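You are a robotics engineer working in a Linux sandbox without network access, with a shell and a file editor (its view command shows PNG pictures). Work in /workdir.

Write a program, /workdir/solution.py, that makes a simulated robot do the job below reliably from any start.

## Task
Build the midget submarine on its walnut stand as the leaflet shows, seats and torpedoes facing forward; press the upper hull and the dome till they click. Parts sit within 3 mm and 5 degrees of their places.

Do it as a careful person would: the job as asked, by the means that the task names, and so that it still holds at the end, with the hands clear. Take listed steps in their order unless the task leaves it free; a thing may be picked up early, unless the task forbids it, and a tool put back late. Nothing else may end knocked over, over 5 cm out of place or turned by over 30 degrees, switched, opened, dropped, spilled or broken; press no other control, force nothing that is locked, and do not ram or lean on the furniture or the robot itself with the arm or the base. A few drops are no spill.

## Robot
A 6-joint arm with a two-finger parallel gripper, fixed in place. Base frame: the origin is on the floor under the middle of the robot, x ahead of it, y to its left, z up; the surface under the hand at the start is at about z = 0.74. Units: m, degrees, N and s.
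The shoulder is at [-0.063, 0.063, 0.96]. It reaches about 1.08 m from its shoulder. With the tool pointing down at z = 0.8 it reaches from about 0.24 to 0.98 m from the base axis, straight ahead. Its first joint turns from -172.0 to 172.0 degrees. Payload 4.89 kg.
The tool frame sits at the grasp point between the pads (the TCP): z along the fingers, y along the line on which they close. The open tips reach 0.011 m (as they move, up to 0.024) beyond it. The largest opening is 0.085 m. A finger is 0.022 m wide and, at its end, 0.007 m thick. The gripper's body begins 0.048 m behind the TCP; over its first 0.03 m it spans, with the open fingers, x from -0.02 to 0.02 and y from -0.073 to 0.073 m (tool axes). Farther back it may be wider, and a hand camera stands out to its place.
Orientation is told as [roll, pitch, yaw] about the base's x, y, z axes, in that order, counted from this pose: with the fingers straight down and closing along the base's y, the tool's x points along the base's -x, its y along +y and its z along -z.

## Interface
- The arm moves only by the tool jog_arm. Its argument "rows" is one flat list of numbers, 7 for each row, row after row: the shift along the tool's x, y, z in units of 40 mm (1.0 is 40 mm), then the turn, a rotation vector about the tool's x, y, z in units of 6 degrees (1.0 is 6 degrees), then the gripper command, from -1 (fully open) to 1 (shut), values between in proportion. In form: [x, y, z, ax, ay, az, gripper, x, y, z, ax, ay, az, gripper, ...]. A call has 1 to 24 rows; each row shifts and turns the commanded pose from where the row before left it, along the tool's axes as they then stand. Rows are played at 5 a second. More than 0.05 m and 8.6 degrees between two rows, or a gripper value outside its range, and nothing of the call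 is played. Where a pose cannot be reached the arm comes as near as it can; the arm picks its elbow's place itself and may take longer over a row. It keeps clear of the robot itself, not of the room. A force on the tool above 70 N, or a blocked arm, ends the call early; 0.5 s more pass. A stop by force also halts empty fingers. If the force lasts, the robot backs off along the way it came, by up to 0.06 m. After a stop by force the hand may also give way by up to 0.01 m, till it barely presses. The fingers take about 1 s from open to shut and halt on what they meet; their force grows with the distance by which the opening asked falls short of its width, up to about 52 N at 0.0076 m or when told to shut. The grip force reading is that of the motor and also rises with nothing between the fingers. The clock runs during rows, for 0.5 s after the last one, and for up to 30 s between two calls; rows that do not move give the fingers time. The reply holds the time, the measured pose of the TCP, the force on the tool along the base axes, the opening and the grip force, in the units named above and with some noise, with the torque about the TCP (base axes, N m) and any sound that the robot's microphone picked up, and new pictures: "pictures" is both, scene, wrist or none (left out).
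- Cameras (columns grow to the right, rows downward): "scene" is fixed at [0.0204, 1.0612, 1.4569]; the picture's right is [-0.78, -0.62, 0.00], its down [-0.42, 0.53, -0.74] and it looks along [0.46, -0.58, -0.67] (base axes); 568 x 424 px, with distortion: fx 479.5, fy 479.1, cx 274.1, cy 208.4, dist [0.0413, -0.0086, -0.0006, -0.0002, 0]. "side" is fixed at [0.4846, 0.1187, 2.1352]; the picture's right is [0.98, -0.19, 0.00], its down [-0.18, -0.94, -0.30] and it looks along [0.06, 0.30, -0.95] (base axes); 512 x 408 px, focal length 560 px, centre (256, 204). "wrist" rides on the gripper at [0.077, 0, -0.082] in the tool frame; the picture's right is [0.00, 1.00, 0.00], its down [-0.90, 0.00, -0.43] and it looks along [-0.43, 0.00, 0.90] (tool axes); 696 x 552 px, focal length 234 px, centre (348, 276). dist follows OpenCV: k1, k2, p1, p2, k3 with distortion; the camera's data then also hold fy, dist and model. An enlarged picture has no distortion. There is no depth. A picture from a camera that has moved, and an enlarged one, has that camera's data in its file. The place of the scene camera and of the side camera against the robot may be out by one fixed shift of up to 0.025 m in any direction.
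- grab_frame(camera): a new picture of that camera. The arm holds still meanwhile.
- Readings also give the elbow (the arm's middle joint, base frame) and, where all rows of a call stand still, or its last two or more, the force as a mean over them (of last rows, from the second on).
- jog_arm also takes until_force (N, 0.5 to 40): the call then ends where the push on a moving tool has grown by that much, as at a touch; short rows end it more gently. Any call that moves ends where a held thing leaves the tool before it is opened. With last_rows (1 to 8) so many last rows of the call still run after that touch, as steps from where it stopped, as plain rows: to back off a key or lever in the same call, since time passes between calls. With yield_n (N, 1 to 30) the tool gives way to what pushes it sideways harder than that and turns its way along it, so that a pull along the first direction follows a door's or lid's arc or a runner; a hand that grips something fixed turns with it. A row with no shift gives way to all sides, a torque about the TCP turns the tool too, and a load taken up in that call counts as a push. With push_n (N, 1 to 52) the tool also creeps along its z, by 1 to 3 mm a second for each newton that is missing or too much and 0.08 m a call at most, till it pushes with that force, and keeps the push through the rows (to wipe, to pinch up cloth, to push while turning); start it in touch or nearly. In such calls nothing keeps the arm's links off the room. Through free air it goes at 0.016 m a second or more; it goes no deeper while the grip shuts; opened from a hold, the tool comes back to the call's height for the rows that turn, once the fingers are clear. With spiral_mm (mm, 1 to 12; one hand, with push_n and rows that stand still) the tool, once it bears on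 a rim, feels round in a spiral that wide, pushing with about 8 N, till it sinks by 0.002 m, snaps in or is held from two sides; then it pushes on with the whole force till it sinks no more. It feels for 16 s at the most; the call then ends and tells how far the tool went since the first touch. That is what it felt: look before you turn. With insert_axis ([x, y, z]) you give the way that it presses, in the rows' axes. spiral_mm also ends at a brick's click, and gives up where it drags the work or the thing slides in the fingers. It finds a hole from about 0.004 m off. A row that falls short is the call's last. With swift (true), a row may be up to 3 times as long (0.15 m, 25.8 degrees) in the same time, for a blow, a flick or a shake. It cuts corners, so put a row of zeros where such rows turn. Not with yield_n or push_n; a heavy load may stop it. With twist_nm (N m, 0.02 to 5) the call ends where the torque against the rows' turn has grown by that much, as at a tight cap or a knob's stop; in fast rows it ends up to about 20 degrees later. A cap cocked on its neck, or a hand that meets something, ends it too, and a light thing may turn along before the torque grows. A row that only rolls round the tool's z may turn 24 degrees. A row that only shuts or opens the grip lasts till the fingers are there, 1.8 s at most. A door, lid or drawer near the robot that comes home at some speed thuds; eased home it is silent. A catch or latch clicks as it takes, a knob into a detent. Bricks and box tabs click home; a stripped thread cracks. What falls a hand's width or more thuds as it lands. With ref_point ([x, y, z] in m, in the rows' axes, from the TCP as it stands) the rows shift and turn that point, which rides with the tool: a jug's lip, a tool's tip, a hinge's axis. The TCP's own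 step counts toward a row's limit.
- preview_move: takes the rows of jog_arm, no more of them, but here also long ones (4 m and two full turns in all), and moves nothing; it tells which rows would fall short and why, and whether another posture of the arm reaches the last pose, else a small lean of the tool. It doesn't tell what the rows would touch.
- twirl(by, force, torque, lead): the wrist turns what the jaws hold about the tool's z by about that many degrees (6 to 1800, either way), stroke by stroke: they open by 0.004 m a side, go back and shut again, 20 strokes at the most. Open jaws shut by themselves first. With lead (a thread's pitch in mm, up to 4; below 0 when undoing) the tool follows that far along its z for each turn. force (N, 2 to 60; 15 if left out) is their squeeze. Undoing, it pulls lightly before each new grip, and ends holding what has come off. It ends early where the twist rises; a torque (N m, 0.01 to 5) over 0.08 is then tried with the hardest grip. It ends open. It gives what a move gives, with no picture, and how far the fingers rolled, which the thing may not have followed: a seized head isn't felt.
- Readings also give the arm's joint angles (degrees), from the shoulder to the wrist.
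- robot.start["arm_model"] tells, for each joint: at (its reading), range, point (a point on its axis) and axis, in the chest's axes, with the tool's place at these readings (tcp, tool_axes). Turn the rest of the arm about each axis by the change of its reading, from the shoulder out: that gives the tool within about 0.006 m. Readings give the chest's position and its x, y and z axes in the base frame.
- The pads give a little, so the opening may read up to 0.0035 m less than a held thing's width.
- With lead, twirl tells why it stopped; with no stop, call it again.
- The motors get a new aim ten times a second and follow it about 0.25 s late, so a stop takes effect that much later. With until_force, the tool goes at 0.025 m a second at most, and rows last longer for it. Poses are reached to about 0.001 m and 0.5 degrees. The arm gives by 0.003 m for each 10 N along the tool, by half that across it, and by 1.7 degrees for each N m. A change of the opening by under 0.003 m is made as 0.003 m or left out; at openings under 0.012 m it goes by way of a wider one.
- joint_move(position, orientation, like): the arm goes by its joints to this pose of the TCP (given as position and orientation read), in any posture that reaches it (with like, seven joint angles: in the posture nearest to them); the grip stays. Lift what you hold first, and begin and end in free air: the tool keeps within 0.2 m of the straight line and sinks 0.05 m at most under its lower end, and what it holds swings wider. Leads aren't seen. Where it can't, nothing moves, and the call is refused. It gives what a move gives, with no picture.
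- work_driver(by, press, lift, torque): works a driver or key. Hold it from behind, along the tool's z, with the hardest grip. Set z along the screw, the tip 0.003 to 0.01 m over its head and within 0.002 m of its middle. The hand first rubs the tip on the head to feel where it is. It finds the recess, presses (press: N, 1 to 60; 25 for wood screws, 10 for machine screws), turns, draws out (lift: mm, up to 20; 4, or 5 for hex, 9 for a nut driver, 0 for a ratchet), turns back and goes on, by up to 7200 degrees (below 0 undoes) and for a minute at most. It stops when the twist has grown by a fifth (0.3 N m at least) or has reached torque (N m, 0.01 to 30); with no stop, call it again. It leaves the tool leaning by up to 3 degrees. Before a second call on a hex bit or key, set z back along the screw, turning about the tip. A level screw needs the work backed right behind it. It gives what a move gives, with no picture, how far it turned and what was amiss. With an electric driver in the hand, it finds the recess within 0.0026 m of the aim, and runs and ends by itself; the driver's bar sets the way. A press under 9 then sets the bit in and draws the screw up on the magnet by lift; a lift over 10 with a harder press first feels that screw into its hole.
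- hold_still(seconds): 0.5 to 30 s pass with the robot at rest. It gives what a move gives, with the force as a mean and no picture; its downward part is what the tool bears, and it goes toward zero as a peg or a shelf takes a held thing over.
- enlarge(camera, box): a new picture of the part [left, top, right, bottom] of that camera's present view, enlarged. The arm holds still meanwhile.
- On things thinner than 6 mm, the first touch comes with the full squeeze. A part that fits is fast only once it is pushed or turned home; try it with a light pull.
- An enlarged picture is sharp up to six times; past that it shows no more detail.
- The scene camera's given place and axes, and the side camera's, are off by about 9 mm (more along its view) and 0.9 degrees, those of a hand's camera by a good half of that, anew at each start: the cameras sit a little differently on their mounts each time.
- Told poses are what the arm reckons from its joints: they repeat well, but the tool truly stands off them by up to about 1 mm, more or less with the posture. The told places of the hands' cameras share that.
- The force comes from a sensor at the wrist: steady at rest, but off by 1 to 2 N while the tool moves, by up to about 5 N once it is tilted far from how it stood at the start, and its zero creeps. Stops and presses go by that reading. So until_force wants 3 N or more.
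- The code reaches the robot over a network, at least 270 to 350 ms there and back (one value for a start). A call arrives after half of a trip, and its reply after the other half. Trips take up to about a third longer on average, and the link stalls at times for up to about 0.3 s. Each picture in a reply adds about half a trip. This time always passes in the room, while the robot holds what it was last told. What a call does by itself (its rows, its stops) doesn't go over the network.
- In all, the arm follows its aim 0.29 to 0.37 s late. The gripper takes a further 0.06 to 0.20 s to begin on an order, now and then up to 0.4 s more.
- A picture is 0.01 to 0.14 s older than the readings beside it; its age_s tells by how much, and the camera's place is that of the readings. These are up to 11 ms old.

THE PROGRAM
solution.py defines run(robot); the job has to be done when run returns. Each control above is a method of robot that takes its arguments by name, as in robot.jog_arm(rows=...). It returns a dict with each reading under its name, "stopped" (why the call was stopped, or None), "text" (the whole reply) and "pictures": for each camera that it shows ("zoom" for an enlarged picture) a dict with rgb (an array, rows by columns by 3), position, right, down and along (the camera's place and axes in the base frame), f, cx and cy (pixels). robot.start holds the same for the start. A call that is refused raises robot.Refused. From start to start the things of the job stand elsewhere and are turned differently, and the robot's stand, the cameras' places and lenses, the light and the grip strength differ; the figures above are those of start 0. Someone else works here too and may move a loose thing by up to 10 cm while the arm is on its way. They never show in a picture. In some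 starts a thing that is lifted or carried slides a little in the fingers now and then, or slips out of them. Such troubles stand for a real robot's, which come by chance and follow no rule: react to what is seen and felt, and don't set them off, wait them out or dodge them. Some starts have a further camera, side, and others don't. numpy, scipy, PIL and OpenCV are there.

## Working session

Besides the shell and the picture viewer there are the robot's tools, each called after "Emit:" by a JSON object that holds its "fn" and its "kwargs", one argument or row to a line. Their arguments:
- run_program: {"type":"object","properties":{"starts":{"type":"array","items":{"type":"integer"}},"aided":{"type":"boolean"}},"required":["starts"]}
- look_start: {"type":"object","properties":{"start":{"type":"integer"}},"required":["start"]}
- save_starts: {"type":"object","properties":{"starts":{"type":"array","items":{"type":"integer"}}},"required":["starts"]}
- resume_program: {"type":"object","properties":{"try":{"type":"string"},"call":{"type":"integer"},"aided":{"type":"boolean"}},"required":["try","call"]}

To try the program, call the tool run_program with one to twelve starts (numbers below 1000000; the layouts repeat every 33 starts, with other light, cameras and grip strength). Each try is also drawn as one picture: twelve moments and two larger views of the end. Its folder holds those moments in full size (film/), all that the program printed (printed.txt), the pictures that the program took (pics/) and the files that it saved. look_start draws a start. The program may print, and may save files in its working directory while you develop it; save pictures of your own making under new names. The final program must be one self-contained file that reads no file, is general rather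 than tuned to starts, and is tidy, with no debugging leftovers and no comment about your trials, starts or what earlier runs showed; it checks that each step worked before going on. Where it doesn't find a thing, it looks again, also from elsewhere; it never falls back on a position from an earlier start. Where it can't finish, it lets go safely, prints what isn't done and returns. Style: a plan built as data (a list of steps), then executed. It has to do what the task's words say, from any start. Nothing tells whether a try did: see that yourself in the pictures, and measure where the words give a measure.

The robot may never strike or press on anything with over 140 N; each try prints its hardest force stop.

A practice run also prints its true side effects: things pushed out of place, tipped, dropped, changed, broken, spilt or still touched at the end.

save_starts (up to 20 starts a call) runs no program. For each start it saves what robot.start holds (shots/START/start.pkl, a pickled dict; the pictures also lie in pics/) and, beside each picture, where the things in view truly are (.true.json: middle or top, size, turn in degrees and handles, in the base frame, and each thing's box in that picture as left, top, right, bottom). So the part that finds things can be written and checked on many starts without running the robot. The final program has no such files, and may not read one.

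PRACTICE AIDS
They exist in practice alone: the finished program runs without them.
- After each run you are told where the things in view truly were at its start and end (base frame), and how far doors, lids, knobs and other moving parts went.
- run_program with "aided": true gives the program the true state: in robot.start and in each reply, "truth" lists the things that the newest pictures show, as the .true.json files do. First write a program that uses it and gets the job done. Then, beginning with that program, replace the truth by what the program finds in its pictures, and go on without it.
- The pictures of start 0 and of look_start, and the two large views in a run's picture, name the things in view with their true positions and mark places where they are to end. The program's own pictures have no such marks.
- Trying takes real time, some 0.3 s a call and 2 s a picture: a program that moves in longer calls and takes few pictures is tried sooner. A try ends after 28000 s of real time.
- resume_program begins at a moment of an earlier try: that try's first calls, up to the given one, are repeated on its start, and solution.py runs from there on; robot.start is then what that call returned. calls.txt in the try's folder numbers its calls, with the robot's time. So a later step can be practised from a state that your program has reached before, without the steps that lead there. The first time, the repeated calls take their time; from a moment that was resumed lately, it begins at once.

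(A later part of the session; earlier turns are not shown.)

```bash
cd /workdir && cat src/80_scout.py src/85_hands.py src/90_build.py; cat dev/wrap.py dev/data.py dev/p.sh dev/ed.py
```

```text
# ---------------------------------------------------------------- looking for things and at them

# Spots on the mat with the heading, slant and rise from which they are seen to calibrate the camera.
CALIBRATION = (((-200, -20), -70, 35, 20), ((0, -30), -145, 30, 20), ((0, 0), -95, 35, 15), ((-280, 20), 0, 15, 10),
               ((0, -60), 0, -5, 5), ((280, 20), 0, 15, 10), ((200, -20), 80, 35, 20), ((0, -30), 140, 30, 20))
# Rows across the mat with their least slant, and the stations along each.
SWEEP = ((-110, 15, (400, 200, 0, -200, -400)), (120, 5, (-400, -200, 0, 200, 400)))
# The heights over the mat at which a fallen part may lie on the stand or in the boat.
LEDGES = (18, 60)


def heading_of(mat):
    return np.degrees(np.arctan2(mat[1, 1], mat[0, 1]))


def find_mat(arm, camera):
    """Calibrates the camera on the mat and returns the mat's frame."""
    mat = rough_mat([View(picture) for picture in arm.robot.start["pictures"].values()])
    wide, close = [], []
    for spot, heading, slant, rise in CALIBRATION:
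        arm.move(camera.stance(carry(mat, (*spot, 0)), heading_of(mat) + heading, slant, 270, rise))
        wide.append(camera.shoot())
        close.append(camera.shoot((174, 30), 2))
    camera.mount, mat = calibrate(wide, close, mat)
    return mat


class Scout:
    """Keeps the bench's record of things true to what the camera sees."""

    def __init__(self, camera, pilot):
        self.camera, self.pilot, self.bench, self.arm = camera, pilot, pilot.bench, pilot.arm
        self.headings = itertools.cycle((0, 25, -25, 60, -60))

    def usable(self, poses):
        poses = np.array(poses)
        poses = poses[self.arm.linkage.reaches(poses, 8)]
        return poses[self.pilot.gaps(poses, 30) >= 30] if len(poses) else poses

    def sweep(self):
        """Pictures of the whole mat and of the table round it, each time from other sides."""
        views, mat, heading = [], self.bench.mat, heading_of(self.bench.mat) + next(self.headings)
        for across, least, stations in SWEEP:
            for along in stations:
                poses = self.usable([self.camera.stance(carry(mat, (along, across, 0)), heading, slant, distance, 15)
                                     for distance in (265, 340) for slant in range(least, 50, 5)])
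                if len(poses):
                    self.pilot.travel(poses[0])
                    views += [self.camera.shoot((left, 50), 2) for left in
                              (174 if along < -300 else 348, 174 if along > 300 else 0)]
        return views

    def take_stock(self, focus=None):
        """Looks the bench over, most closely round a focus, and finds anew whatever is not where it was."""
        bench, views = self.bench, [] if focus is None else self.close_ups(padded(focus[None], 70), 3)
        views += self.sweep()
        if bench.leaflet is None:
            bench.leaflet = find_leaflet(views, bench.mat)
            if bench.leaflet:
                bench.add_fixture(bench.leaflet, bench.mat)
        evidence = [Evidence(view) for view in views]
        for item in evidence if bench.leaflet else ():
            item.cover(bench.leaflet, bench.mat)
        for thing in list(bench.things):
            if thing.root.kind is not STAND:
                find = judge(thing.kind, thing.pose, evidence, bench.blockers(thing))
                if not plausible(find) or find.worth < 0.6 * thing.worth:
                    bench.things.remove(thing)
        for thing, item in itertools.product(bench.things, evidence):
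            item.explain(thing)
        for k, kind in enumerate(INVENTORY):
            if sum(thing.kind is kind for thing in bench.things) < INVENTORY[:k + 1].count(kind):
                self.seek(kind, evidence)
        for rest in find_rests(evidence, bench.mat):
            if bench.rest_at(rest.middle) is None:
                bench.add_fixture(rest, np.eye(4))
        if stand := bench.one(STAND):
            self.survey(stand)

    def seek(self, kind, evidence):
        """Searches the mat and the table for a thing, and then the stand and the boat."""
        bench, stand = self.bench, self.bench.one(STAND)
        finds = [search(kind, evidence, bench.mat, bench.blockers())]
        if kind is PERISCOPE:
            finds += [judge(kind, shift(*rest.middle[:2], bench.mat[2, 3]), evidence, bench.blockers(), (5, 3, 2, 1.2, 0.7))
                      for rest in find_rests(evidence, bench.mat)]
        for level in LEDGES if stand and max(find.worth for find in finds) < 0.5 else ():
            finds.append(search(kind, evidence, stand.pose @ shift(0, 35, level), bench.blockers(), (0, 0), (170, 70)))
        find = max(finds, key=lambda find: find.worth)
        if plausible(find):
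            bench.things.append(Thing(kind, kind.nearest_twin(find.pose, bench.mat), find.worth))
            for item in evidence:
                item.explain(bench.things[-1])

    def stances(self, points, count, *left_out):
        """Tool poses from which some points are in plain sight, each from another side."""
        target = (points.min(0) + points.max(0)) / 2
        distance = 150 + 0.6 * np.linalg.norm(points - target, axis=1).max()
        poses = self.usable([self.camera.stance(target, heading, slant, distance + extra, np.clip(35 - slant, 0, 20))
                             for heading in range(0, 360, 20) for slant in (20, 38, 55) for extra in (0, 50, 110)])
        if not len(poses):
            raise Trouble("there is no place to look from")
        near = [(shape, pose) for shape, pose in self.bench.blockers(*left_out)
                if np.linalg.norm(carry(pose, shape.middle) - target) < shape.radius + 150]
        sights = (poses @ self.camera.mount)[:, :3, 3] - target
        worth = np.array([1.5 * np.mean(~hidden(points, target + sight, near)) - np.linalg.norm(sight) / 300
                          - abs(angle(sight, Z) - 42) / 100 for sight in sights])
        chosen, here = [], self.arm.pose
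        for _ in range(count):
            spread = np.min([np.minimum(3 * np.abs(np.cross(unit(sights), unit(sights[k]))[:, 2]), 1.2) for k in chosen] or [0], axis=0)
            joints = self.arm.linkage.solve(np.r_[[here], poses])[0]
            chosen.append(np.argmax(worth + spread - np.abs(joints[1:] - joints[0]).max(1) / 600))
            here = poses[chosen[-1]]
        return poses[chosen]

    def close_ups(self, points, count, *left_out):
        views = []
        if not self.arm.load:
            self.arm.asked = FULL_OPENING
        for pose in self.stances(points, count, *left_out):
            self.pilot.travel(pose)
            views.append(self.camera.frame_up(padded(points, 14)))
        return views

    def examine(self, thing):
        """Measures a loose thing from close by."""
        bench, views = self.bench, self.close_ups(thing.points, 2, thing)
        known, blockers = [other for other in bench.things if other is not thing], bench.blockers(thing)
        evidence = [Evidence(view, known) for view in views]
        find = disambiguate(thing.kind, judge(thing.kind, thing.pose, evidence, blockers), evidence, bench.mat, blockers)
        if not convincing(find):
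            find = search(thing.kind, evidence, bench.mat, blockers, carry(inverse(bench.mat), thing.middle)[:2], (50, 50))
        if not convincing(find):
            bench.things.remove(thing)
            raise Trouble(f"the {thing.kind.name} is not where it was")
        thing.move(thing.kind.nearest_twin(find.pose, thing.pose))
        thing.move(self.measure(thing, views))

    def measure(self, thing, views):
        """Fits a thing from where it is thought to be; the stand is taken to lie flat on the mat."""
        guess, slack, axes = thing.pose, (4, 4, 4, 5, 5, 5), thing.pose[:3, :3].T
        if thing.kind is STAND:
            guess, slack, axes = swing(guess[:3, 2], Z) @ frame(guess[:3, :3]), (4, 4, 0.3, 0.001, 0.001, 3), axes[:2]
            guess[:3, 3] = *thing.pose[:2, 3], self.bench.mat[2, 3]
        found = best_fit(thing.kind.shape, guess, views, self.bench.blockers(thing), hops_along(*axes), slack=slack)
        if found.support < 0.4:
            raise Trouble(f"the {thing.kind.name} is not where it should be")
        return found.pose

    def survey(self, thing):
        """Measures a thing of the assembly from all round."""
        thing.move(self.measure(thing, self.close_ups(thing.points, 3, thing, *thing.riders)))

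    def sight(self, thing, points):
        """Places a thing, and all that is joined to it, as it lies from where the hand now is."""
        view = self.camera.frame_up(points)
        found = fit(thing.kind.shape, thing.pose, [view], self.bench.blockers(thing), (2.5, 1.5, 1, 0.7),
                    (0.6, 0.6, 0.15, 0.01, 0.01, 0.5))
        if found.support < 0.35 or not thing.kind.same(found.pose, thing.pose, 2.5, 3):
            raise Trouble(f"the {thing.kind.name} is not where it was")
        thing.root.move(found.pose @ inverse(thing.pose) @ thing.root.pose)

    def sight_load(self):
        """Measures how the load sits between the fingers; tells whether it has slid."""
        arm, kind, axes = self.arm, self.arm.load.kind, self.arm.pose[:3, :3]
        view = self.camera.frame_up(padded(carry(arm.load_pose, kind.outermost), 12))
        view.screens.pop()
        found = fit(kind.shape, arm.load_pose, [view], (), (2.5, 1.5, 1, 0.6), (0.5, 0.5, 0.1, 0.1, 0.5, 0.1), axes)
        hops = hops_along(axes[:, 0], axes[:, 2]) + [about(arm.pose[:3, 3], turn(axes[:, 1], degrees)) for degrees in (5, -5, 12, -12)]
        free = best_fit(kind.shape, arm.load_pose, [view], (), hops * 2, slack=(8, 0.3, 8, 0.3, 15, 0.3), axes=axes, drift=0.01)
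        slid = not kind.same(free.pose, found.pose, 1.2, 1.2) and merit(free) > 1.05 * merit(found)
        found = free if slid else found
        if found.support < 0.4:
            raise Trouble(f"the {kind.name} has shifted in the fingers")
        arm.hold = inverse(found.pose) @ arm.pose
        return slid


def padded(points, by):
    return (points[:, None] + by * np.r_[np.eye(3), -np.eye(3)]).reshape(-1, 3)


def plausible(find):
    return find.worth > 0.1


def convincing(find):
    return find.worth > 0.15 and find.support > 0.4


# ---------------------------------------------------------------- taking and placing

HOVER = 32.0
SQUEEZE = 8.0
TOUCH = 5.0
TRIES = [0.55 * np.sqrt(k) * np.array([np.cos(2.4 * k), np.sin(2.4 * k), 0]) for k in range(12)]


class Fitter:
    """Takes parts and puts them in their places."""

    def __init__(self, scout):
        self.scout, self.pilot, self.bench, self.arm = scout, scout.pilot, scout.bench, scout.arm

    def take(self, thing, plan):
        arm, back = self.arm, shift(0, 0, -HOVER)
        thing.pose, arm.asked = plan.source, plan.opening
        self.pilot.travel(thing.pose @ plan.hold @ back)
        self.scout.sight(thing, padded(thing.points, 10))
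        tool = thing.pose @ plan.hold
        arm.settle(tool @ back, tool[:3, 2], np.zeros((1, 3)), min(0.9, (plan.opening - plan.width) / 6))
        if arm.feel(tool, TOUCH, 5):
            raise Trouble("the fingers met something on their way")
        arm.set_opening(plan.width - SQUEEZE)
        if not -2.5 < arm.opening - plan.width < 1.5:
            raise Trouble("the fingers did not close on it")
        off = inverse(tool) @ arm.pose
        self.bench.things.remove(thing)
        arm.load, arm.hold = thing, plan.hold @ shift(off[0, 3], 0, off[2, 3]) @ frame(spin(spin_vector(off) * Y))
        arm.move(shift(0, 0, 28) @ arm.aim, step=7)

    def stand_off(self, tool, way, least):
        """How far back along the way the hand and its load are clear of everything."""
        distances = least + np.arange(0, 60, 3.0)
        clear = self.pilot.gaps(np.array([shift(-way * d) @ tool for d in distances]), 8) >= 7.5
        return distances[clear.argmax()]

    def insert(self, step, carrier, local):
        """Feels the load into its place, from a little to one side whenever it lands on the rim."""
        arm, corners = self.arm, self.arm.load.kind.outermost
        way = carrier.pose[:3, :3] @ step.way
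        ahead = corners @ local[:3, :3].T @ step.way
        leading = corners[ahead > ahead.max() - step.depth - 0.5]
        back = shift(-way * self.stand_off(carrier.pose @ local @ arm.hold, way, step.depth + 7))
        self.pilot.travel(back @ carrier.pose @ local @ arm.hold)
        for k, offset in enumerate(TRIES):
            if k % 3 == 0:
                if self.scout.sight_load():
                    self.check_hold(carrier.pose @ local, way)
                self.scout.sight(carrier, padded(carry(carrier.pose @ local, corners), 25))
            tool = shift(carry(swing(Z, way), offset)) @ carrier.pose @ local @ arm.hold
            arm.settle(back @ tool, way, carry(inverse(arm.hold), 0.6 * leading + 0.4 * leading.mean(0)),
                       0.35 + np.ptp(leading, axis=0).max() / 1200)
            arm.feel(shift(4 * way) @ tool, TOUCH, 1.5)
            if self.press(step, tool, way):
                return
            arm.move(back @ tool, step=8)
        raise Trouble("it does not go into its place")

    def press(self, step, tool, way):
        return (tool[:3, 3] - self.arm.pose[:3, 3]) @ way < step.depth - 2.5

    def rate_hold(self, poses, way=-Z):
        """What it would cost to set the load into each pose, held as it is."""
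        arm = self.arm
        holds = Holds(*map(np.array, ([arm.hold], [arm.opening], [-1.0], [0.0], [0.0])))
        return rate_holds(self.bench, arm.linkage, arm.load, holds, poses, RELEASE_GAPS, way).cost[:, 0]

    def check_hold(self, goal, way):
        if self.rate_hold(goal[None], way)[0] == np.inf:
            raise Trouble("it has slid too far in the fingers")

    def set_down(self, goal, opening):
        arm, above = self.arm, shift(0, 0, 20)
        self.pilot.travel(above @ goal @ arm.hold)
        with contextlib.suppress(Trouble):
            self.scout.sight_load()
        if not arm.feel(shift(0, 0, -6) @ goal @ arm.hold, 4, 2):
            arm.feel(shift(0, 0, -25) @ arm.aim, 4, 2)
        self.let_go(opening)

    def put_back(self):
        """Lays the load where it was taken from, or else on a free spot."""
        load = self.arm.load
        places = lay_bys(self.bench, load, steady_downs(load.kind)) + [load.pose[None]]
        places += lay_bys(self.bench, load, [-self.arm.load_pose[2, :3]])
        costs = np.concatenate([np.minimum(self.rate_hold(poses), 99) + 0.3 * k for k, poses in enumerate(places)])
        self.set_down(np.concatenate(places)[costs.argmin()], self.arm.opening + 6)

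    def let_go(self, opening):
        arm, thing = self.arm, self.arm.load
        thing.pose, arm.load = arm.load_pose, None
        self.bench.things.append(thing)
        arm.set_opening(opening)
        arm.move(arm.aim @ shift(0, 0, -HOVER), step=8)

    def withdraw(self):
        """Empties the hand and takes it out from among the things."""
        arm = self.arm
        if arm.load:
            self.put_back()
        elif self.pilot.gaps(arm.pose[None], 10)[0] < 10:
            arm.set_opening(max(arm.asked, arm.opening + 5))
            arm.feel(arm.aim @ shift(0, 0, -HOVER), 15, 5)


# ---------------------------------------------------------------- carrying out the plan

TRIES_PER_STEP = 12


class Builder:
    """Works through the steps of the plan."""

    def __init__(self, scout):
        self.scout, self.fitter, self.bench, self.arm = scout, Fitter(scout), scout.bench, scout.arm
        self.done, self.surveyed, self.focus = {}, False, None

    def left(self):
        return [step for step in PLAN if step.label not in self.done]

    def build(self):
        tries = Counter()
        while self.left() and tries[(step := self.left()[0]).label] < TRIES_PER_STEP:
            tries[step.label] += 1
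            try:
                if not self.surveyed:
                    self.fitter.withdraw()
                    self.scout.take_stock(self.focus)
                    self.surveyed = True
                self.advance(step)
            except Trouble as trouble:
                print(f"{step.label}: {trouble}")
                self.surveyed, self.focus = False, np.r_[self.arm.pose[:2, 3], self.bench.mat[2, 3] + 20]

    def advance(self, step):
        """Carries the step's part once: to its place or, if it has to be turned over, to a spot on the mat."""
        bench, fitter = self.bench, self.fitter
        carrier = bench.one(step.carrier)
        loose = [thing for thing in bench.things if thing.kind is step.kind and not thing.carrier]
        if not carrier or not loose:
            raise Trouble(f"the {(step.kind if carrier else step.carrier).name} is not in sight")
        place = carrier.pose @ shift(step.place)
        part = min(loose, key=lambda thing: apart(thing.pose, place)[0])
        self.scout.examine(part)
        goals = np.array([goal for twin in step.kind.twins for goal in variants(step.kind, place @ twin)])
        plan = plan_carry(bench, self.arm.linkage, part, goals, place[:3, :3] @ step.way)
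        local = inverse(carrier.pose) @ plan.goal
        fitter.take(part, plan)
        if not plan.final:
            return fitter.set_down(plan.goal, plan.release)
        fitter.insert(step, carrier, local)
        fitter.let_go(plan.release)
        self.check(step, part, carrier)

    def check(self, step, part, carrier):
        views = self.scout.close_ups(padded(part.points, 8), 2, part)
        carrier.root.move(self.scout.measure(carrier, views) @ inverse(carrier.pose) @ carrier.root.pose)
        part.move(self.scout.measure(part, views))
        if not step.kind.same(part.pose, carrier.pose @ shift(step.place), 2.4, 4):
            raise Trouble("it does not sit in its place")
        part.carrier, self.done[step.label] = carrier, part
        carrier.riders.append(part)
"""dev wrapper: logging proxy, checkpoints"""
import sys,pickle,time,os,traceback; sys.path.insert(0,'/workdir/dev')
import sol
from sol import *
np.set_printoptions(suppress=True,precision=2,linewidth=200)
KINDS={k.name:k for k in INVENTORY}
class Proxy:
    def __init__(s,robot,start=None,n=0):
        s.r=robot; s.start=start or robot.start; s.n=n; s.Refused=robot.Refused; s.verbose=False
    def __getattr__(s,name):
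        f=getattr(s.r,name)
        def g(**k):
            rep=f(**k); s.n+=1
            if rep.get('stopped') or s.verbose and name!='enlarge' or 'click' in rep['text'] or 'thud' in rep['text']:
                print('   #%d %s t=%.1f'%(s.n,name,rep['time_s']),{a:b for a,b in k.items() if a!='rows'},len(k.get('rows',[]))//7,np.array(rep['position'])*1000,rep['orientation'],'F',rep['wrist_force'],'M',rep['moment'],'op',rep['opening'],rep['finger_force'],'|',rep['stopped'],[l for l in rep['text'].split('\n') if 'sound' in l.lower() or 'hear' in l.lower()])
            return rep
        return g
SHOTS=[]
_shoot=Camera.shoot
def shoot(self,*a,**k):
    v=_shoot(self,*a,**k); v.n=self.arm.robot.n
    with open('shots.pkl','ab') as f: pickle.dump(dict(n=v.n,f=v.f,centre=v.centre,tool=v.tool,opening=self.arm.opening,load=self.arm.load and (self.arm.load.kind.name,self.arm.load_pose),mount=self.mount,cast=v.cast),f)
    return v
Camera.shoot=shoot
def dump_bench(b):
    ix={id(t):i for i,t in enumerate(b.things)}
    return dict(mat=b.mat,things=[(t.kind.name,t.pose,t.carrier is not None,[ix[id(r)] for r in t.riders]) for t in b.things],worth=[t.worth for t in b.things],
        fixtures=[(f.kind.shape.solids,f.pose) for f in b.fixtures[1:]],leaflet=b.leaflet and b.leaflet.solids)
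def load_bench(d):
    b=Bench(d['mat']); b.things=[Thing(KINDS[n],p) for n,p,_,_ in d['things']]
    for t,(_,_,m,r) in zip(b.things,d['things']): t.riders=[b.things[i] for i in r]; [setattr(q,'carrier',t) for q in t.riders]
    for t,w in zip(b.things,d.get('worth',[])): t.worth=w
    for so,p in d['fixtures']: b.add_fixture(Shape(so),p)
    b.leaflet=d['leaflet'] and Shape(d['leaflet'])
    return b
def checkpoint(robot,cam,bench,extra=None,tag=''):
    if not os.path.exists('start.pkl'): pickle.dump(robot.start,open('start.pkl','wb'))
    pickle.dump(dict(n=robot.n,mount=cam.mount,bench=dump_bench(bench),asked=cam.arm.asked,extra=extra),open('ck%d.pkl'%robot.n,'wb'))
    print('== checkpoint',robot.n,tag,'t=%.0f cpu=%.0f'%(cam.arm.reply['time_s'],time.process_time()))
def restore(robot,run,n):
    d=pickle.load(open(f'/workdir/runs/{run}/ck{n}.pkl','rb'))
    px=Proxy(robot,pickle.load(open(f'/workdir/runs/{run}/start.pkl','rb')),n)
    arm=Arm(px); arm.note(robot.start); arm.aim=arm.pose; arm.asked=d['asked']; cam=Camera(arm); cam.mount=d['mount']
    return px,arm,cam,load_bench(d['bench']),d['extra']
def rel(ref,T):
    D=inverse(ref)@T; return 't%s r%s'%(D[:3,3].round(2),np.degrees(spin_vector(D)).round(2))
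def show_bench(b):
    for t in b.things: print('  ',t.kind.name,carry(inverse(b.mat),t.middle).round(1),'tilt %.1f'%angle(t.pose[:3,2],Z),'base',t.middle.round(1))
    print('   rests',[carry(inverse(b.mat),f.middle).round().tolist() for f in b.fixtures[1:]])
def logged(cls,name,fn):
    f=getattr(cls,name); inner=getattr(sol,fn)
    def g(self,*a,**k):
        def fit2(shape,guess,views,*b,**c):
            r=inner(shape,guess,views,*b,**c); kn=next((k.name for k in INVENTORY if k.shape is shape),'?'); print('    %s %s #%s: %s sup %.2f len %d'%(name,kn,views[-1].n,rel(guess,r.pose),r.support,r.length))
            with open('fits.pkl','ab') as fh: pickle.dump(dict(name=name,kind=kn,guess=guess,pose=r.pose,views=[v.n for v in views],bench=[(t.kind.name,t.pose) for t in self.bench.things]),fh)
            return r
        setattr(sol,fn,fit2)
        try: return f(self,*a,**k)
        finally: setattr(sol,fn,inner)
    setattr(cls,name,g)
for n,fn in (('sight','fit'),('measure','best_fit')): logged(Scout,n,fn)
_sl=Scout.sight_load
def sl(self):
    a=self.arm; g=a.load_pose; out=[]; f0,b0=sol.fit,sol.best_fit
    def f(*x,**k):
        r=f0(*x,**k)
        if not out: out.append(r)
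        return r
    def b(*x,**k): r=b0(*x,**k); out.append(r); return r
    sol.fit,sol.best_fit=f,b; slid=None
    try: slid=_sl(self); return slid
    finally:
        sol.fit,sol.best_fit=f0,b0; print('    load #%d'%a.robot.n,'SLID' if slid else '',*['%s %.2f/%d |'%(rel(g,r.pose),r.support,r.length) for r in out])
        with open('fits.pkl','ab') as fh: pickle.dump(dict(name='load',kind=a.load.kind.name,guess=g,pose=a.load_pose,views=[a.robot.n]),fh)
Scout.sight_load=sl
_seek=Scout.seek
def seek(self,kind,ev):
    n=len(self.bench.things); _seek(self,kind,ev); t=self.bench.things[-1] if len(self.bench.things)>n else None
    if getattr(self,'n_stock',0)>1 or not t or t.worth<.3: print('    seek',kind.name,t and '%.2f %s tilt %d'%(t.worth,carry(inverse(self.bench.mat),t.middle).round(),angle(t.pose[:3,2],Z)))
Scout.seek=seek
_ts=Scout.take_stock
def ts(self,*a): self.n_stock=getattr(self,'n_stock',0)+1; _ts(self,*a); print('  stock taken t=%.0f cpu=%.0f'%(self.arm.reply['time_s'],time.process_time()))
Scout.take_stock=ts
def tolog(): sys.stdout=open('log.txt','w',buffering=1)
import sys,pickle,time,glob; sys.path.insert(0,'/workdir/dev')
from sol import *
from tools import sheet
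np.set_printoptions(suppress=True,precision=2,linewidth=170)
def unpack(d,mount=CAMERA_MOUNT,cast=None):
    p=dict(rgb=cv2.imdecode(d['png'],1),f=d['f'],cx=d['centre'][0]+.5,cy=d['centre'][1]+.5,right=X,down=Y,along=Z,position=X)
    v=View(p,d.get('cast',cast)); v.pose,v.tool,v.opening=d['tool']@mount,d['tool'],d['opening']; v.screens=[(gripper(round(v.opening)),v.tool)]; return v
def load(run):
    L=pickle.load(open(f'/workdir/runs/{run}/log.pkl','rb'))
    cast=unpack(L['wide'][2]).cast
    for k in ('wide','close','views'):
        if k in L: L[k]=[unpack(d,L.get('mount',CAMERA_MOUNT),cast) for d in L[k]]
    return L
def dots(im,q,c=(255,0,255)):
    q=np.round(q).astype(int); ok=(q[:,0]>=0)&(q[:,1]>=0)&(q[:,0]<im.shape[1])&(q[:,1]<im.shape[0]); im[q[ok,1],q[ok,0]]=c; return im
def loadcal(run):
    import os
    L=load(run); fn=f'/workdir/runs/{run}/cal.pkl'
    if not os.path.exists(fn): pickle.dump(calibrate(L['wide'],L['close'],L['rough']),open(fn,'wb'))
    L['mount'],L['mat']=pickle.load(open(fn,'rb'))
    for v in L['wide']+L['close']+L['views']: v.pose=v.tool@L['mount']
    return L
def crop(v,c,span_,n=200,shapes=(),gamma=.75):
    z=unit(c-v.eye); x=unit(np.cross(z,Z if abs(z[2])<.97 else Y)); R=np.array([x,np.cross(z,x),z]).T; f=n*np.linalg.norm(c-v.eye)/span_
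    K=lambda f,c:np.array([[f,0,c[0]],[0,f,c[1]],[0,0,1]]); cc=np.array([n/2-.5]*2)
    im=cv2.warpPerspective(v.rgb,K(v.f,v.centre)@v.pose[:3,:3].T@R@np.linalg.inv(K(f,cc)),(n,n),flags=cv2.INTER_CUBIC|cv2.WARP_INVERSE_MAP)
    im=(255*(im/255.)**gamma).astype('u1')
    for (sh,T),col in zip(shapes,[(255,0,255),(255,255,0),(0,255,255)]*9):
        P=(carry(T,sh.outline(carry(inverse(T),v.eye),span_/n*3).points)-v.eye)@R; dots(im,P[:,:2]/P[:,2:]*f+cc,col)
    return im
def seeing(views,c,n=4,margin=20):
    vs=[v for v in views if v.shows(v.project(c),margin)]
    return sorted(vs,key=lambda v:np.linalg.norm(v.eye-c)/v.f)[:n]
import json
NAMES={'lower hull':lower_hull,'blue electric motor':motor,'green diesel engine':engine,'cream bulkhead':bulkhead,'crew seat':seat,'red battery bank':battery,'conning tower':tower,'silver periscope':periscope,'black air mast':mast,'bow casing':casing,'tail fin':fin,'ring propeller':propeller,'red-nosed torpedo':torpedo}
def truth(k):
    T={}
    for fn in glob.glob(f'/workdir/shots/{k%33}/pics/*.true.json'):
        for t in json.load(open(fn))['things']: T[(t['name'],tuple(t['centre']))]=t
    return list(T.values())
def plot(x,y,n=300,equal=False):
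    x,y=np.asarray(x,float),np.asarray(y,float)
    im=np.full((n,n,3),255,'u1'); fx=lambda a:int(10+(a-x.min())/(np.ptp(x)+1e-9)*(n-20)); fy=lambda b:int(n-20-(b-y.min())/(np.ptp(y)+1e-9)*(n-40))
    cv2.line(im,(fx(0),0),(fx(0),n),(200,200,200)); cv2.line(im,(0,fy(0)),(n,fy(0)),(200,200,200))
    for a,b in zip(x,y): cv2.circle(im,(fx(a),fy(b)),2,(0,0,200),-1)
    cv2.putText(im,'x %.2f..%.2f y %.2f..%.2f'%(x.min(),x.max(),y.min(),y.max()),(5,n-4),0,.4,(200,0,0)); cv2.rectangle(im,(0,0),(n-1,n-1),(0,0,0)); return im
KINDS={k.name:k for k in INVENTORY}
def unpickle_all(fn):
    out=[]
    with open(fn,'rb') as f:
        while True:
            try: out.append(pickle.load(f))
            except EOFError: return out
class Shots:
    def __init__(s,run):
        s.dir=glob.glob(f'/workdir/runs/{run}*')[0]; s.meta={d['n']:d for d in unpickle_all(s.dir+'/shots.pkl')}
        s.files={int(f.split('/')[-1].split('_')[0]):f for f in glob.glob(s.dir+'/pics/*_zoom.png')}
        s.files=dict(zip(sorted(s.meta),[s.files[k] for k in sorted(s.files)][-len(s.meta):])); s.off=0
    def __getitem__(s,n):
        d=s.meta[n]; p=dict(rgb=cv2.imread(s.files[n-s.off])[...,::-1].copy(),f=d['f'],cx=d['centre'][0]+.5,cy=d['centre'][1]+.5,right=X,down=Y,along=Z,position=X)
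        v=View(p,d['cast']); v.pose,v.tool,v.opening,v.n=d['tool']@d['mount'],d['tool'],d['opening'],n
        v.screens=[(gripper(round(v.opening)),v.tool)]+([(KINDS[d['load'][0]].shape,d['load'][1])] if d.get('load') else []); return v
    @property
    def fits(s): return unpickle_all(s.dir+'/fits.pkl')
def over(v,shapes,gamma=.7,spacing=None):
    im=(255*(v.rgb/255.)**gamma).astype('u1')
    for (sh,T),col in zip(shapes,[(255,0,255),(255,255,0),(0,255,255)]*9):
        P=carry(T,sh.outline(carry(inverse(T),v.eye),spacing or 4*np.linalg.norm(carry(T,sh.middle)-v.eye)/v.f).points); q=v.project(P)
        for d in ((0,0),(1,0),(0,1),(1,1)): dots(im,q+d,col)
    return im
def rel(ref,T):
    D=inverse(ref)@T; return 't%s r%s'%(D[:3,3].round(2),np.degrees(spin_vector(D)).round(2))
#!/bin/bash
# print a run's log without the noise
d=$(ls -d /workdir/runs/${1}* | tail -1); sed 's/the force on the tool changed by.*got//' $d/log.txt | grep -v "stopped in row [0-9]*:  \[\]" | cut -c1-${2:-200}
def sub(fn,a,b,n=1):
    fn='/workdir/'+fn; s=open(fn).read(); assert a in s,(fn,a); open(fn,'w').write(s.replace(a,b) if n==0 else s.replace(a,b,n))
def cut(fn,a,b,new):
    """replace from marker a up to (not including) marker b; b=None: to the end"""
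    fn='/workdir/'+fn; s=open(fn).read(); i=s.index(a); j=len(s) if b is None else s.index(b,i+1); open(fn,'w').write(s[:i]+new+s[j:])
```

```bash
cd /workdir && cat src/55_search.py src/58_ground.py; ls runs; dev/p.sh 021 170 | tail -70
```

```text
# ---------------------------------------------------------------- searching for things

COLOUR_STEPS = (np.sinh(np.linspace(-2.4, 2.4, 57)) / 5, np.sinh(np.linspace(-2.7, 2.1, 57)) / 5,
                np.linspace(-1.6, 1.1, 22))
SIGHTS = unit([(np.sqrt(1 - z * z) * np.cos(2.4 * k), np.sqrt(1 - z * z) * np.sin(2.4 * k), z)
               for k, z in enumerate(np.linspace(-0.99, 0.99, 90))])
QUARTER_TURNS = Rotation.create_group("O").as_matrix()


@lru_cache(maxsize=None)
def evidence_table():
    """For each paint and colour code, from -1 to 1, how much the colour speaks for the paint."""
    red, blue, light = (v.ravel() for v in np.meshgrid(*COLOUR_STEPS, indexing="ij"))
    likely = []
    for shade, lit in np.array(list(PAINTS.values())):
        level, *hue, red_spread, blue_spread = (np.interp(light, (shade[0], lit[0]), ends) for ends in zip(shade, lit))
        off = ((light - level) / 0.12) ** 2 + ((red - hue[0]) / red_spread) ** 2 + ((blue - hue[1]) / blue_spread) ** 2
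        likely.append((1 + off / 6) ** -4.5 / (red_spread * blue_spread * (lit[0] - shade[0] + 0.3)))
    likely = np.array(likely)
    usual = 0.5 * likely[0] + 0.2 * likely[1] + 0.3 * likely.mean(0) + 0.05
    return np.pad(np.tanh(0.5 * np.log(likely / usual)), ((0, 0), (0, 2))).astype(np.float32)


EXPLAINED, UNSEEN = np.prod([len(steps) for steps in COLOUR_STEPS]) + np.arange(2)


def silhouette(view, shape, pose):
    mask = np.zeros(view.rgb.shape[:2], np.uint8)
    for solid in shape.solids:
        points = carry(pose, solid.points)
        points = points[(points - view.eye) @ view.pose[:3, 2] > 12]
        if len(points):
            cv2.fillConvexPoly(mask, cv2.convexHull(np.round(view.project(points)).astype(np.int32)), 1)
    return mask


class Evidence:
    """The colour codes of a view, less those that the hand and known things account for."""

    def __init__(self, view, known=()):
        self.view = view
        codes = np.ravel_multi_index([np.searchsorted((steps[1:] + steps[:-1]) / 2, channel) for steps, channel
                                      in zip(COLOUR_STEPS, cv2.split(view.colours))], [len(s) for s in COLOUR_STEPS])
        self.codes = np.pad(codes.astype(np.int32), 1, constant_values=UNSEEN)
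        for screen in view.screens:
            self.cover(*screen)
        for thing in known:
            self.explain(thing)

    def explain(self, thing):
        if self.view.shows(self.view.project(thing.points), -100).any():
            codes = self.codes[1:-1, 1:-1]
            where = np.nonzero(cv2.dilate(silhouette(self.view, thing.kind.shape, thing.pose), np.ones((3, 3))))
            likely = thing.kind.likeness[codes[where]] > -0.9
            codes[where] = np.where(likely & (codes[where] != UNSEEN), EXPLAINED, codes[where])

    def cover(self, shape, pose):
        self.codes[1:-1, 1:-1][silhouette(self.view, shape, pose) > 0] = UNSEEN

    def at(self, pixels):
        pixels = np.clip(pixels + 1.5, 0, self.view.size + 1).astype(int)
        return self.codes[pixels[..., 1], pixels[..., 0]]


def ground_level(mat, points):
    """The height of the mat or of the table under each point."""
    on_mat = (np.abs(carry(inverse(mat), points)[..., :2]) < MAT[:2]).all(-1)
    return mat[2, 3] - MAT[2] * ~on_mat


class Kind:
    """A sort of thing: its shape, how it looks and rests, and the turns that leave it the same."""

    def __init__(self, name, solids, grips=(), twins=(), axle=None):
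        self.name, self.solids, self.axle, self.grips = name, solids, axle, grips
        self.twins = [np.eye(4), *twins]

    @cached_property
    def shape(self):
        return Shape(self.solids())

    @cached_property
    def outermost(self):
        return self.shape.corners[np.unique((SIGHTS @ self.shape.corners.T).argmax(1))]

    @cached_property
    def fine_skin(self):
        return self.shape.skin(2.5)

    @cached_property
    def coarse_skin(self):
        return self.shape.skin(8.0)

    @cached_property
    def likeness(self):
        return evidence_table()[[solid.paint for solid in self.shape.solids]].max(0)

    @cached_property
    def balance(self):
        """The centre of the shape's volume."""
        points = np.stack(np.meshgrid(*np.linspace(self.shape.low, self.shape.high, 22)[1:-1].T), -1).reshape(-1, 3)
        return points[self.shape.clearance(points, 1.0) < 0].mean(0)

    @cached_property
    def footings(self):
        """The directions in which it can rest on a plane, and by how many degrees it may tilt on each."""
        hull = Solid(self.shape.corners, "mat")
        found = []
        for k, normal in enumerate(hull.normals):
            ends = hull.points[hull.edges[(hull.edges[:, 2:] == k).any(1), :2]] - self.balance
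            height = ends[0, 0] @ normal
            outward = unit(np.cross(ends[:, 1] - ends[:, 0], normal))
            outward *= np.sign(np.sum(outward * (ends[:, 0] - ends.mean((0, 1))), 1))[:, None]
            found.append((normal, np.degrees(np.arctan2(np.sum(outward * ends[:, 0], 1).min(), height))))
        return [(normal, margin) for normal, margin in found if margin > 0]

    @cached_property
    def looks(self):
        """From each sight: points on the visible surface about the middle, their paints, and the area."""
        shape, found = self.shape, []
        for sight in SIGHTS:
            axes = swing(Z, sight)[:3, :3]
            eye = shape.middle + sight * (200 + 2 * shape.radius)
            flat = (shape.corners - shape.middle) @ axes[:, :2]
            hull = cv2.convexHull(flat.astype(np.float32))
            pitch = np.sqrt(cv2.contourArea(hull) / 400)
            grid = np.meshgrid(*[np.arange(low - pitch / 2, high + pitch, pitch) for low, high in zip(flat.min(0), flat.max(0))])
            grid = np.stack(grid, -1).reshape(-1, 2) @ axes[:, :2].T
            rays = unit(shape.middle + grid + RANDOM.uniform(-0.3, 0.3, grid.shape) * pitch - eye)
            depth, paint, _ = shape.cast(eye, rays)
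            hits = np.flatnonzero(paint >= 0)
            chosen = np.resize(RANDOM.permutation(hits), 300)
            found.append((eye + rays[chosen] * depth[chosen, None] - shape.middle, paint[chosen], len(hits) * pitch ** 2))
        return [np.array(column) for column in zip(*found)]

    def nearest_twin(self, pose, like):
        """The pose that looks the same as this one and is turned the least from another."""
        poses = [pose @ twin for twin in self.twins]
        if self.axle is not None:
            for k, twin in enumerate(poses):
                R = twin[:3, :3].T @ like[:3, :3]
                sine = self.axle @ (R - R.T)[(2, 0, 1), (1, 2, 0)]
                poses[k] = twin @ turn(self.axle, np.degrees(np.arctan2(sine, np.trace(R) - self.axle @ R @ self.axle)))
        return min(poses, key=lambda twin: apart(twin, like)[1])

    def same(self, A, B, distance, degrees):
        A, middle = self.nearest_twin(A, B), shift(self.shape.middle)
        return bool(np.all(np.less(apart(A @ middle, B @ middle), (distance, degrees))))


def colour_scores(kind, turns, middles, evidence, count):
    """For many poses: the area whose colours speak for the kind, and the whole area seen."""
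    points, paints, areas = kind.looks
    table, totals = evidence_table(), np.zeros((3, len(turns)))
    for item in evidence:
        view = item.view
        reach = kind.shape.radius * view.f / np.linalg.norm(middles - view.eye, axis=1)
        rows = np.flatnonzero(view.shows(view.project(middles), -reach[:, None] / 2))
        if len(rows):
            sight = (((view.eye - middles[rows])[:, None] @ turns[rows])[:, 0] @ SIGHTS.T).argmax(1)
            codes = item.at(view.project(points[sight, :count] @ turns[rows].transpose(0, 2, 1) + middles[rows, None]))
            seen = (codes != UNSEEN).mean(1)
            totals[:, rows] += table[paints[sight, :count], codes].mean(1) * areas[sight], seen * areas[sight], seen
    return totals[:2] / np.maximum(totals[2], min(len(evidence), 2.5))


def climb(kind, turns, middles, evidence, mat, schedule):
    """Improves poses by trial: the schedule gives the size of the steps and how many poses go on."""
    def rate(turns, middles, count):
        corners = (kind.outermost - kind.shape.middle) @ turns.transpose(0, 2, 1) + middles[:, None]
        gaps = (corners[..., 2] - ground_level(mat, corners)).min(1)
        middles[:, 2] -= np.minimum(gaps, 0)
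        area, whole = colour_scores(kind, turns, middles, evidence, count)
        return area - whole * 0.02 * np.clip(gaps, 0, 6)

    scores = rate(turns, middles, 50)
    for step, keep in schedule:
        order = np.argsort(-scores)[:20 * keep]
        rivals = np.linalg.norm(middles[order, None] - middles[order], axis=2) < 0.8 * kind.shape.radius
        order = order[np.tril(rivals, -1).sum(1) < 0.6 * keep][:keep]
        tries = 1 + 900 // keep
        size = RANDOM.normal(size=(len(order), tries, 6)) * RANDOM.uniform(0.2, 1, (len(order), tries, 1)) * step
        size[:, 0] = 0
        size[:, ::2, (2, 3, 4)] = 0
        size[..., 2] *= 0.6
        twists = Rotation.from_rotvec(size[..., 3:].reshape(-1, 3) * 1.5 / kind.shape.radius).as_matrix()
        turns = twists @ np.repeat(turns[order], tries, 0)
        middles = (middles[order, None] + size[..., :3]).reshape(-1, 3)
        scores = rate(turns, middles, int(np.clip(200 / step, 50, 300)))
        best = np.arange(len(order)) * tries + scores.reshape(-1, tries).argmax(1)
        turns, middles, scores = turns[best], middles[best], scores[best]
    poses = []
    for k in np.argsort(-scores):
        pose = frame(turns[k], middles[k]) @ shift(-kind.shape.middle)
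        if not any(kind.same(pose, other, 0.3 * kind.shape.radius, 25) for other in poses):
            poses.append(pose)
    return poses


def scatter(kind, evidence, mat, centre, extent, count):
    """Random resting poses where the kind's colours show, within the extent about a centre on the mat."""
    cells = np.stack(np.meshgrid(*[np.arange(c - e, c + e, 4.0) for c, e in zip(centre, extent)], [0]), -1)
    cells = carry(mat, cells.reshape(-1, 3))
    cells[:, 2] = ground_level(mat, cells) + min(12, np.ptp(kind.outermost[:, 2]) * 0.7)
    paints, shares = np.unique(kind.looks[1], return_counts=True)
    likeness = np.maximum(evidence_table()[paints[shares > 0.12 * shares.sum()]].max(0), 0)
    codes = np.array([item.at(item.view.project(cells)) for item in evidence])
    chance = (likeness[codes].sum(0) / np.maximum((codes != UNSEEN).sum(0), 2)) ** 3 + 1e-9
    spots = cells[RANDOM.choice(len(cells), count, p=chance / chance.sum())]
    downs, margins = map(np.array, zip(*kind.footings))
    rests = np.array([swing(down, -Z)[:3, :3] for down in (*downs, -Z)])
    weights = np.r_[margins / margins.sum(), 0.6]
    yaws = Rotation.from_rotvec(np.outer(RANDOM.uniform(0, 2 * np.pi, count), Z)).as_matrix()
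    turns = yaws @ rests[RANDOM.choice(len(rests), count, p=weights / weights.sum())]
    turns[:count // 6] = Rotation.random(count // 6, RANDOM).as_matrix()
    inside = kind.looks[0].reshape(-1, 3)
    middles = spots - 0.8 * (turns @ inside[RANDOM.integers(len(inside), size=count), :, None])[..., 0]
    corners = (kind.outermost - kind.shape.middle) @ turns.transpose(0, 2, 1) + middles[:, None]
    middles[:, 2] -= (corners[..., 2] - ground_level(mat, corners)).min(1)
    return turns, middles


Find = namedtuple("Find", "pose worth support match")


def best_views(kind, pose, evidence, count):
    """The evidence that shows the most of a thing."""
    def gain(item):
        seen = item.at(item.view.project(carry(pose, kind.outermost))) != UNSEEN
        return seen.mean() ** 2 * item.view.f / np.linalg.norm(carry(pose, kind.shape.middle) - item.view.eye)

    return sorted((item for item in evidence if gain(item) > 0), key=gain, reverse=True)[:count]


def judge(kind, guess, evidence, blockers, reaches=(3, 2, 1.2, 0.7)):
    """Fits a guess to the edges and rates it by edges and colours."""
    evidence = best_views(kind, guess, evidence, 6 if kind.shape.radius > 60 else 4)
    if len(evidence) < 2:
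        return Find(guess, -1.0, 0.0, -1.0)
    pose, support, length = fit(kind.shape, guess, [item.view for item in evidence], blockers, reaches)
    area, whole = colour_scores(kind, pose[None, :3, :3], carry(pose, [kind.shape.middle]), evidence, 300)[:, 0]
    match = area / max(whole, 1.0)
    return Find(pose, (support - 0.35) * np.sqrt(length / (8 * kind.shape.radius)) + 0.5 * match, support, match)


def search(kind, evidence, mat, blockers, centre=(0, 20), extent=(520, 280)):
    """The best pose for a thing of this kind in a region of the mat's plane."""
    scale = np.clip(kind.shape.radius / 20, 1, 3)
    schedule = [(6 * scale, 120), (4 * scale, 80), (3 * scale, 60), (2 * scale, 40), (2, 30), (1.5, 24), (1, 20)]
    guesses = climb(kind, *scatter(kind, evidence, mat, centre, extent, 4000), evidence, mat, schedule)
    best = max((judge(kind, guess, evidence, blockers) for guess in guesses[:6]), key=lambda find: find.worth)
    return disambiguate(kind, best, evidence, mat, blockers)


def disambiguate(kind, best, evidence, mat, blockers):
    """Tries the other ways round in which a thing would fill about the same room."""
    size, middle = kind.shape.high - kind.shape.low, kind.shape.middle
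    poses = []
    for R in QUARTER_TURNS:
        pose = best.pose @ about(middle, frame(R))
        if np.abs(np.log(np.abs(R) @ size / size)).max() < 0.4 and not any(kind.same(pose, p, 99, 10) for p in poses):
            poses.append(pose)
    evidence = best_views(kind, best.pose, evidence, 6)
    scale = np.clip(kind.shape.radius / 40, 1, 3)
    turns, middles = np.array([p[:3, :3] for p in poses]), np.array([carry(p, middle) for p in poses])
    guesses = climb(kind, turns, middles, evidence, mat, [(step * scale, 30) for step in (3, 2, 1.5, 1, 0.7)])
    return max([best] + [judge(kind, guess, evidence, blockers) for guess in guesses[:5]], key=lambda find: find.worth)


# ---------------------------------------------------------------- what else is on the table

def raised_points(views, mat):
    """Features that two views agree on and that stand above the table, off the mat."""
    sift, matcher, features = cv2.SIFT_create(500), cv2.BFMatcher(), []
    for view in views:
        keys, marks = sift.detectAndCompute(view.rgb, 1 - silhouette(view, *view.screens[0]))
        if len(keys) > 10:
            features.append((view.eye, view.rays(np.array([key.pt for key in keys])), marks))
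    found = [np.zeros((0, 3))]
    for (a, rays_a, marks_a), (b, rays_b, marks_b) in itertools.combinations(features, 2):
        if 100 < np.linalg.norm(a - b) < 320:
            pairs = [(m.queryIdx, m.trainIdx) for m, rival in matcher.knnMatch(marks_a, marks_b, 2)
                     if m.distance < 0.8 * rival.distance]
            i, j = np.array(pairs, int).reshape(-1, 2).T
            normal = np.cross(rays_a[i], rays_b[j])
            depth = np.sum(np.cross(b - a, rays_b[j]) * normal, 1) / (np.sum(normal ** 2, 1) + 1e-9)
            found.append((a + rays_a[i] * depth[:, None])[(np.abs(unit(normal) @ (b - a)) < 2) & (depth > 50)])
    points = carry(inverse(mat), np.concatenate(found))
    beyond = (np.abs(points[:, :2]) - MAT[:2]).max(1)
    return points[(beyond > 0) & (beyond < 300) & (points[:, 2] > 0) & (points[:, 2] < 250)]


def find_leaflet(views, mat):
    """The wedge under the leaning leaflet, in the mat's frame; None if there is no such card."""
    points, best = raised_points(views, mat), []
    for _ in range(300 if len(points) > 30 else 0):
        a, b, c = points[RANDOM.choice(len(points), 3, replace=False)]
        normal = unit(np.cross(b - a, c - a))
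        if 0.2 < abs(normal[2]) < 0.95:
            best = max(best, points[np.abs((points - a) @ normal) < 2.5], key=len)
    if len(best) < 30:
        return None
    normal = np.linalg.svd(best - best.mean(0), full_matrices=False)[2][2]
    normal *= np.sign(normal[2])
    side = unit(np.cross(Z, normal))
    slope = np.cross(normal, side)
    foot = best.mean(0) - slope * (best[:, 2].mean() + MAT[2]) / slope[2]
    ends = np.percentile((best - foot) @ side, (0.5, 99.5)) + (-35, 35)
    card = np.array([foot + side * end + slope * rise for end in ends for rise in (0, 340)])
    return Shape([Solid(np.r_[card, card * (1, 1, 0) - Z * (MAT[2] + 1)], "table")])


def paint_votes(evidence, points, paint):
    """In how many views each point has the colour of a paint."""
    return sum(evidence_table()[PAINT_INDEX[paint]][item.at(item.view.project(points))] > 0 for item in evidence)


def mat_cells(mat, pitch):
    return carry(mat, np.stack(np.meshgrid(*[np.arange(pitch / 2 - half, half, pitch) for half in MAT[:2]], [0]), -1)[:, :, 0])


def find_rests(evidence, mat):
    """The wooden rests on the mat, each as a block over its foot."""
    def wooden(points):
        wood = paint_votes(evidence, points, "wood")
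        return (wood >= 2) & (wood > 3 * paint_votes(evidence, points, "mat"))

    cells = mat_cells(mat, 2.0)
    feet = cv2.morphologyEx(wooden(cells + Z).astype(np.uint8), cv2.MORPH_OPEN, np.ones((2, 2)))
    count, labels = cv2.connectedComponents(cv2.dilate(feet, np.ones((5, 5))))
    rests = []
    for foot in (cells[(labels == k) & (feet > 0)] for k in range(1, count)):
        if len(foot) >= 8:
            height = 5 + 3 * sum(wooden(foot + Z * level).mean() > 0.25 for level in (5, 8, 11))
            rests.append(Shape([Solid((foot[:, None] + box(1, 1, (0, height))).reshape(-1, 3), "wood")]))
    return rests
003_start0
004_start0
005_start9
006_start9
007_start9
008_start10
008_start2
008_start27
008_start9
009_start9
010_start9
011_start9
012_start9
013_start9
014_start9
015_start9
016_start9
017_start9
018_start9
019_start9
020_start9
021_start9
    measure nameplate #64: t[-0.    0.   -0.02] r[ 0.04  0.02 -0.01] sup 0.81 len 226
nameplate final 1 cost 0.0 w 4.1 open 14/10 tilt 0>0 tip [ 0.   -0.    8.58] axis [ 0. -1.  0.]
    sight nameplate #67: t[ 0.47 -0.08 -0.01] r[-0.    0.    0.16] sup 0.78 len 144
    load #73  t[-0.26  0.01  0.01] r[-0.   -0.02 -0.04] 0.92/85 | t[-0.42  0.05  0.03] r[-0.02  0.21 -0.18] 0.84/107 |
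    sight stand #74: t[ 0.37 -0.25 -0.03] r[0.   0.   0.04] sup 0.62 len 448
  in t[-0.41  0.51 -0.41] r[0.2  0.17 0.26]
  push -0.4:3 -0.4:9 -0.5:13 -0.5:17 -0.6:21 t[-0.36  1.08 -0.61] r[0.2  0.07 0.16]
  pull -0.6:5 -0.6:2 -0.6:0 0.6:-0 1.3:-1
  again t[ 0.01  0.37 -0.11] r[0.2  0.17 0.26]
    measure stand #94: t[ 0.77 -0.41  0.42] r[-0.   -0.   -0.06] sup 0.69 len 757
    measure nameplate #94: t[ 0.02  0.36 -0.06] r[1.17 0.04 0.22] sup 0.82 len 156
  RESULT nameplate t[-0.73  1.13 -0.68] r[1.37 0.22 0.54]
== checkpoint 94 nameplate t=188 cpu=6
    measure lower hull #98: t[ 0.   -0.    0.01] r[ 0.01 -0.    0.  ] sup 0.72 len 2523
lower hull final 1 cost 0.0 w 48.0 open 58/54 tilt 0>0 tip [ 12.   0. -13.] axis [0. 1. 0.]
    sight lower hull #100: t[0.25 0.43 0.02] r[ 0.    0.   -0.13] sup 0.70 len 2212
   #105 jog_arm t=213.5 {} 12 [405.8 548.6 868.5] [0.3, -0.1, -44.9] F [-1.1, 1.0, 0.1] M [-0.13, -0.1, 0.01] op 0.0397 0.0 | stopped in row 4: the held thing left the to
lower hull: it slipped out of the fingers
    seek lower hull 0.86 [-191. -119.   25.] tilt 6
    measure stand #147: t[-0.96  0.83 -0.2 ] r[0.   0.   0.09] sup 0.65 len 1535
  stock taken t=278 cpu=20
    measure lower hull #151: t[-0.01 -0.01  0.02] r[-0.   -0.01 -0.01] sup 0.70 len 2273
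lower hull final 1 cost 0.0 w 48.0 open 58/54 tilt 6>0 tip [ 12.   0. -13.] axis [0. 1. 0.]
    sight lower hull #153: t[ 0.24 -0.1   0.02] r[ 0.   -0.   -0.05] sup 0.69 len 2247
   #156 jog_arm t=297.9 {} 5 [386.9 541.9 824.1] [6.0, 1.8, -39.9] F [-0.3, 0.9, -0.9] M [-0.13, -0.05, -0.03] op 0.04 0.1 | stopped in row 5: the held thing left the too
lower hull: it slipped out of the fingers
    seek lower hull 0.79 [-188. -113.   23.] tilt 7
    measure stand #198: t[ 0.02 -0.29  0.3 ] r[ 0.   -0.   -0.07] sup 0.64 len 1583
  stock taken t=361 cpu=32
    measure lower hull #202: t[-0.  0.  0.] r[0. 0. 0.] sup 0.73 len 2297
lower hull final 1 cost 0.1 w 48.0 open 58/54 tilt 7>0 tip [ 12.   0. -13.] axis [0. 1. 0.]
    sight lower hull #204: t[0.39 0.23 0.05] r[ 0.    0.01 -0.09] sup 0.67 len 2233
    load #209  t[-0.24  0.04 -0.01] r[-0.   -0.    0.07] 0.64/1953 | t[-0.04  0.06 -0.27] r[-0.03  0.01  0.09] 0.65/1960 |
    sight stand #210: t[-0.08  0.54 -0.01] r[ 0.   -0.   -0.19] sup 0.87 len 388
  in t[ 0.02 -0.01  2.77] r[ 0.2  -0.03 -0.  ]
  push 2.8:3 2.7:8 2.7:12 2.7:14 2.7:18 2.1:19 -1.6:17 -1.6:20 -1.6:23 t[ 0.1   2.97 -1.65] r[ 1.   -0.13  0.19]
  pull -1.6:10 -1.6:2 -1.5:1 -1.5:-1 -1.3:-2
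  again t[ 0.03  1.53 -1.45] r[ 0.9  -0.14 -0.1 ]
    measure stand #233: t[ 0.15 -1.27 -0.24] r[ 0.    0.   -0.19] sup 0.64 len 946
    measure lower hull #233: t[0.68 0.43 2.14] r[-6.96  0.12  0.09] sup 0.74 len 2250
  RESULT lower hull t[0.43 3.19 1.22] r[-6.07 -0.02  0.16]
lower hull: it does not sit in its place
    measure stand #275: t[-0.17 -0.27  0.01] r[0.   0.   0.27] sup 0.65 len 998
  stock taken t=492 cpu=44
    measure lower hull #279: t[-0.  0.  0.] r[ 0. -0. -0.] sup 0.74 len 2420
lower hull final 1 cost 0.0 w 48.0 open 58/54 tilt 6>0 tip [ 12.   0. -13.] axis [ 0. -1.  0.]
    sight lower hull #281: t[-0.21  0.49  0.05] r[-0.   -0.    0.02] sup 0.66 len 2387
    load #286  t[ 0.12 -0.12 -0.  ] r[-0.01  0.01  0.01] 0.62/2093 | t[ 0.14 -0.11  0.01] r[-0.09  0.01  0.02] 0.63/2093 |
    sight stand #287: t[ 0.12  0.04 -0.01] r[-0.   -0.   -0.12] sup 0.85 len 623
  in t[-0.54 -0.24  3.03] r[ 0.09 -0.03 -0.02]
  push 2.9:4 2.9:8 2.9:11 2.8:15 2.8:19 2.3:20 -1.4:16 -1.4:19 -1.5:22 t[-0.27  2.72 -1.48] r[ 1.09 -0.03 -0.02]
  pull -1.5:9 -1.5:4 -1.5:2 -1.5:-0 -1.4:-2 -1.3:-4
  again t[-0.14  1.43 -1.15] r[ 0.79  0.07 -0.12]
    measure stand #311: t[ 0.19 -2.82  0.19] r[ 0.   -0.   -0.09] sup 0.63 len 780
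    measure lower hull #311: t[-0.19  0.21  2.53] r[-7.02 -0.06  0.03] sup 0.73 len 2654
  RESULT lower hull t[-0.59  4.42  1.19] r[-6.24  0.01  0.  ]
lower hull: it does not sit in its place
```

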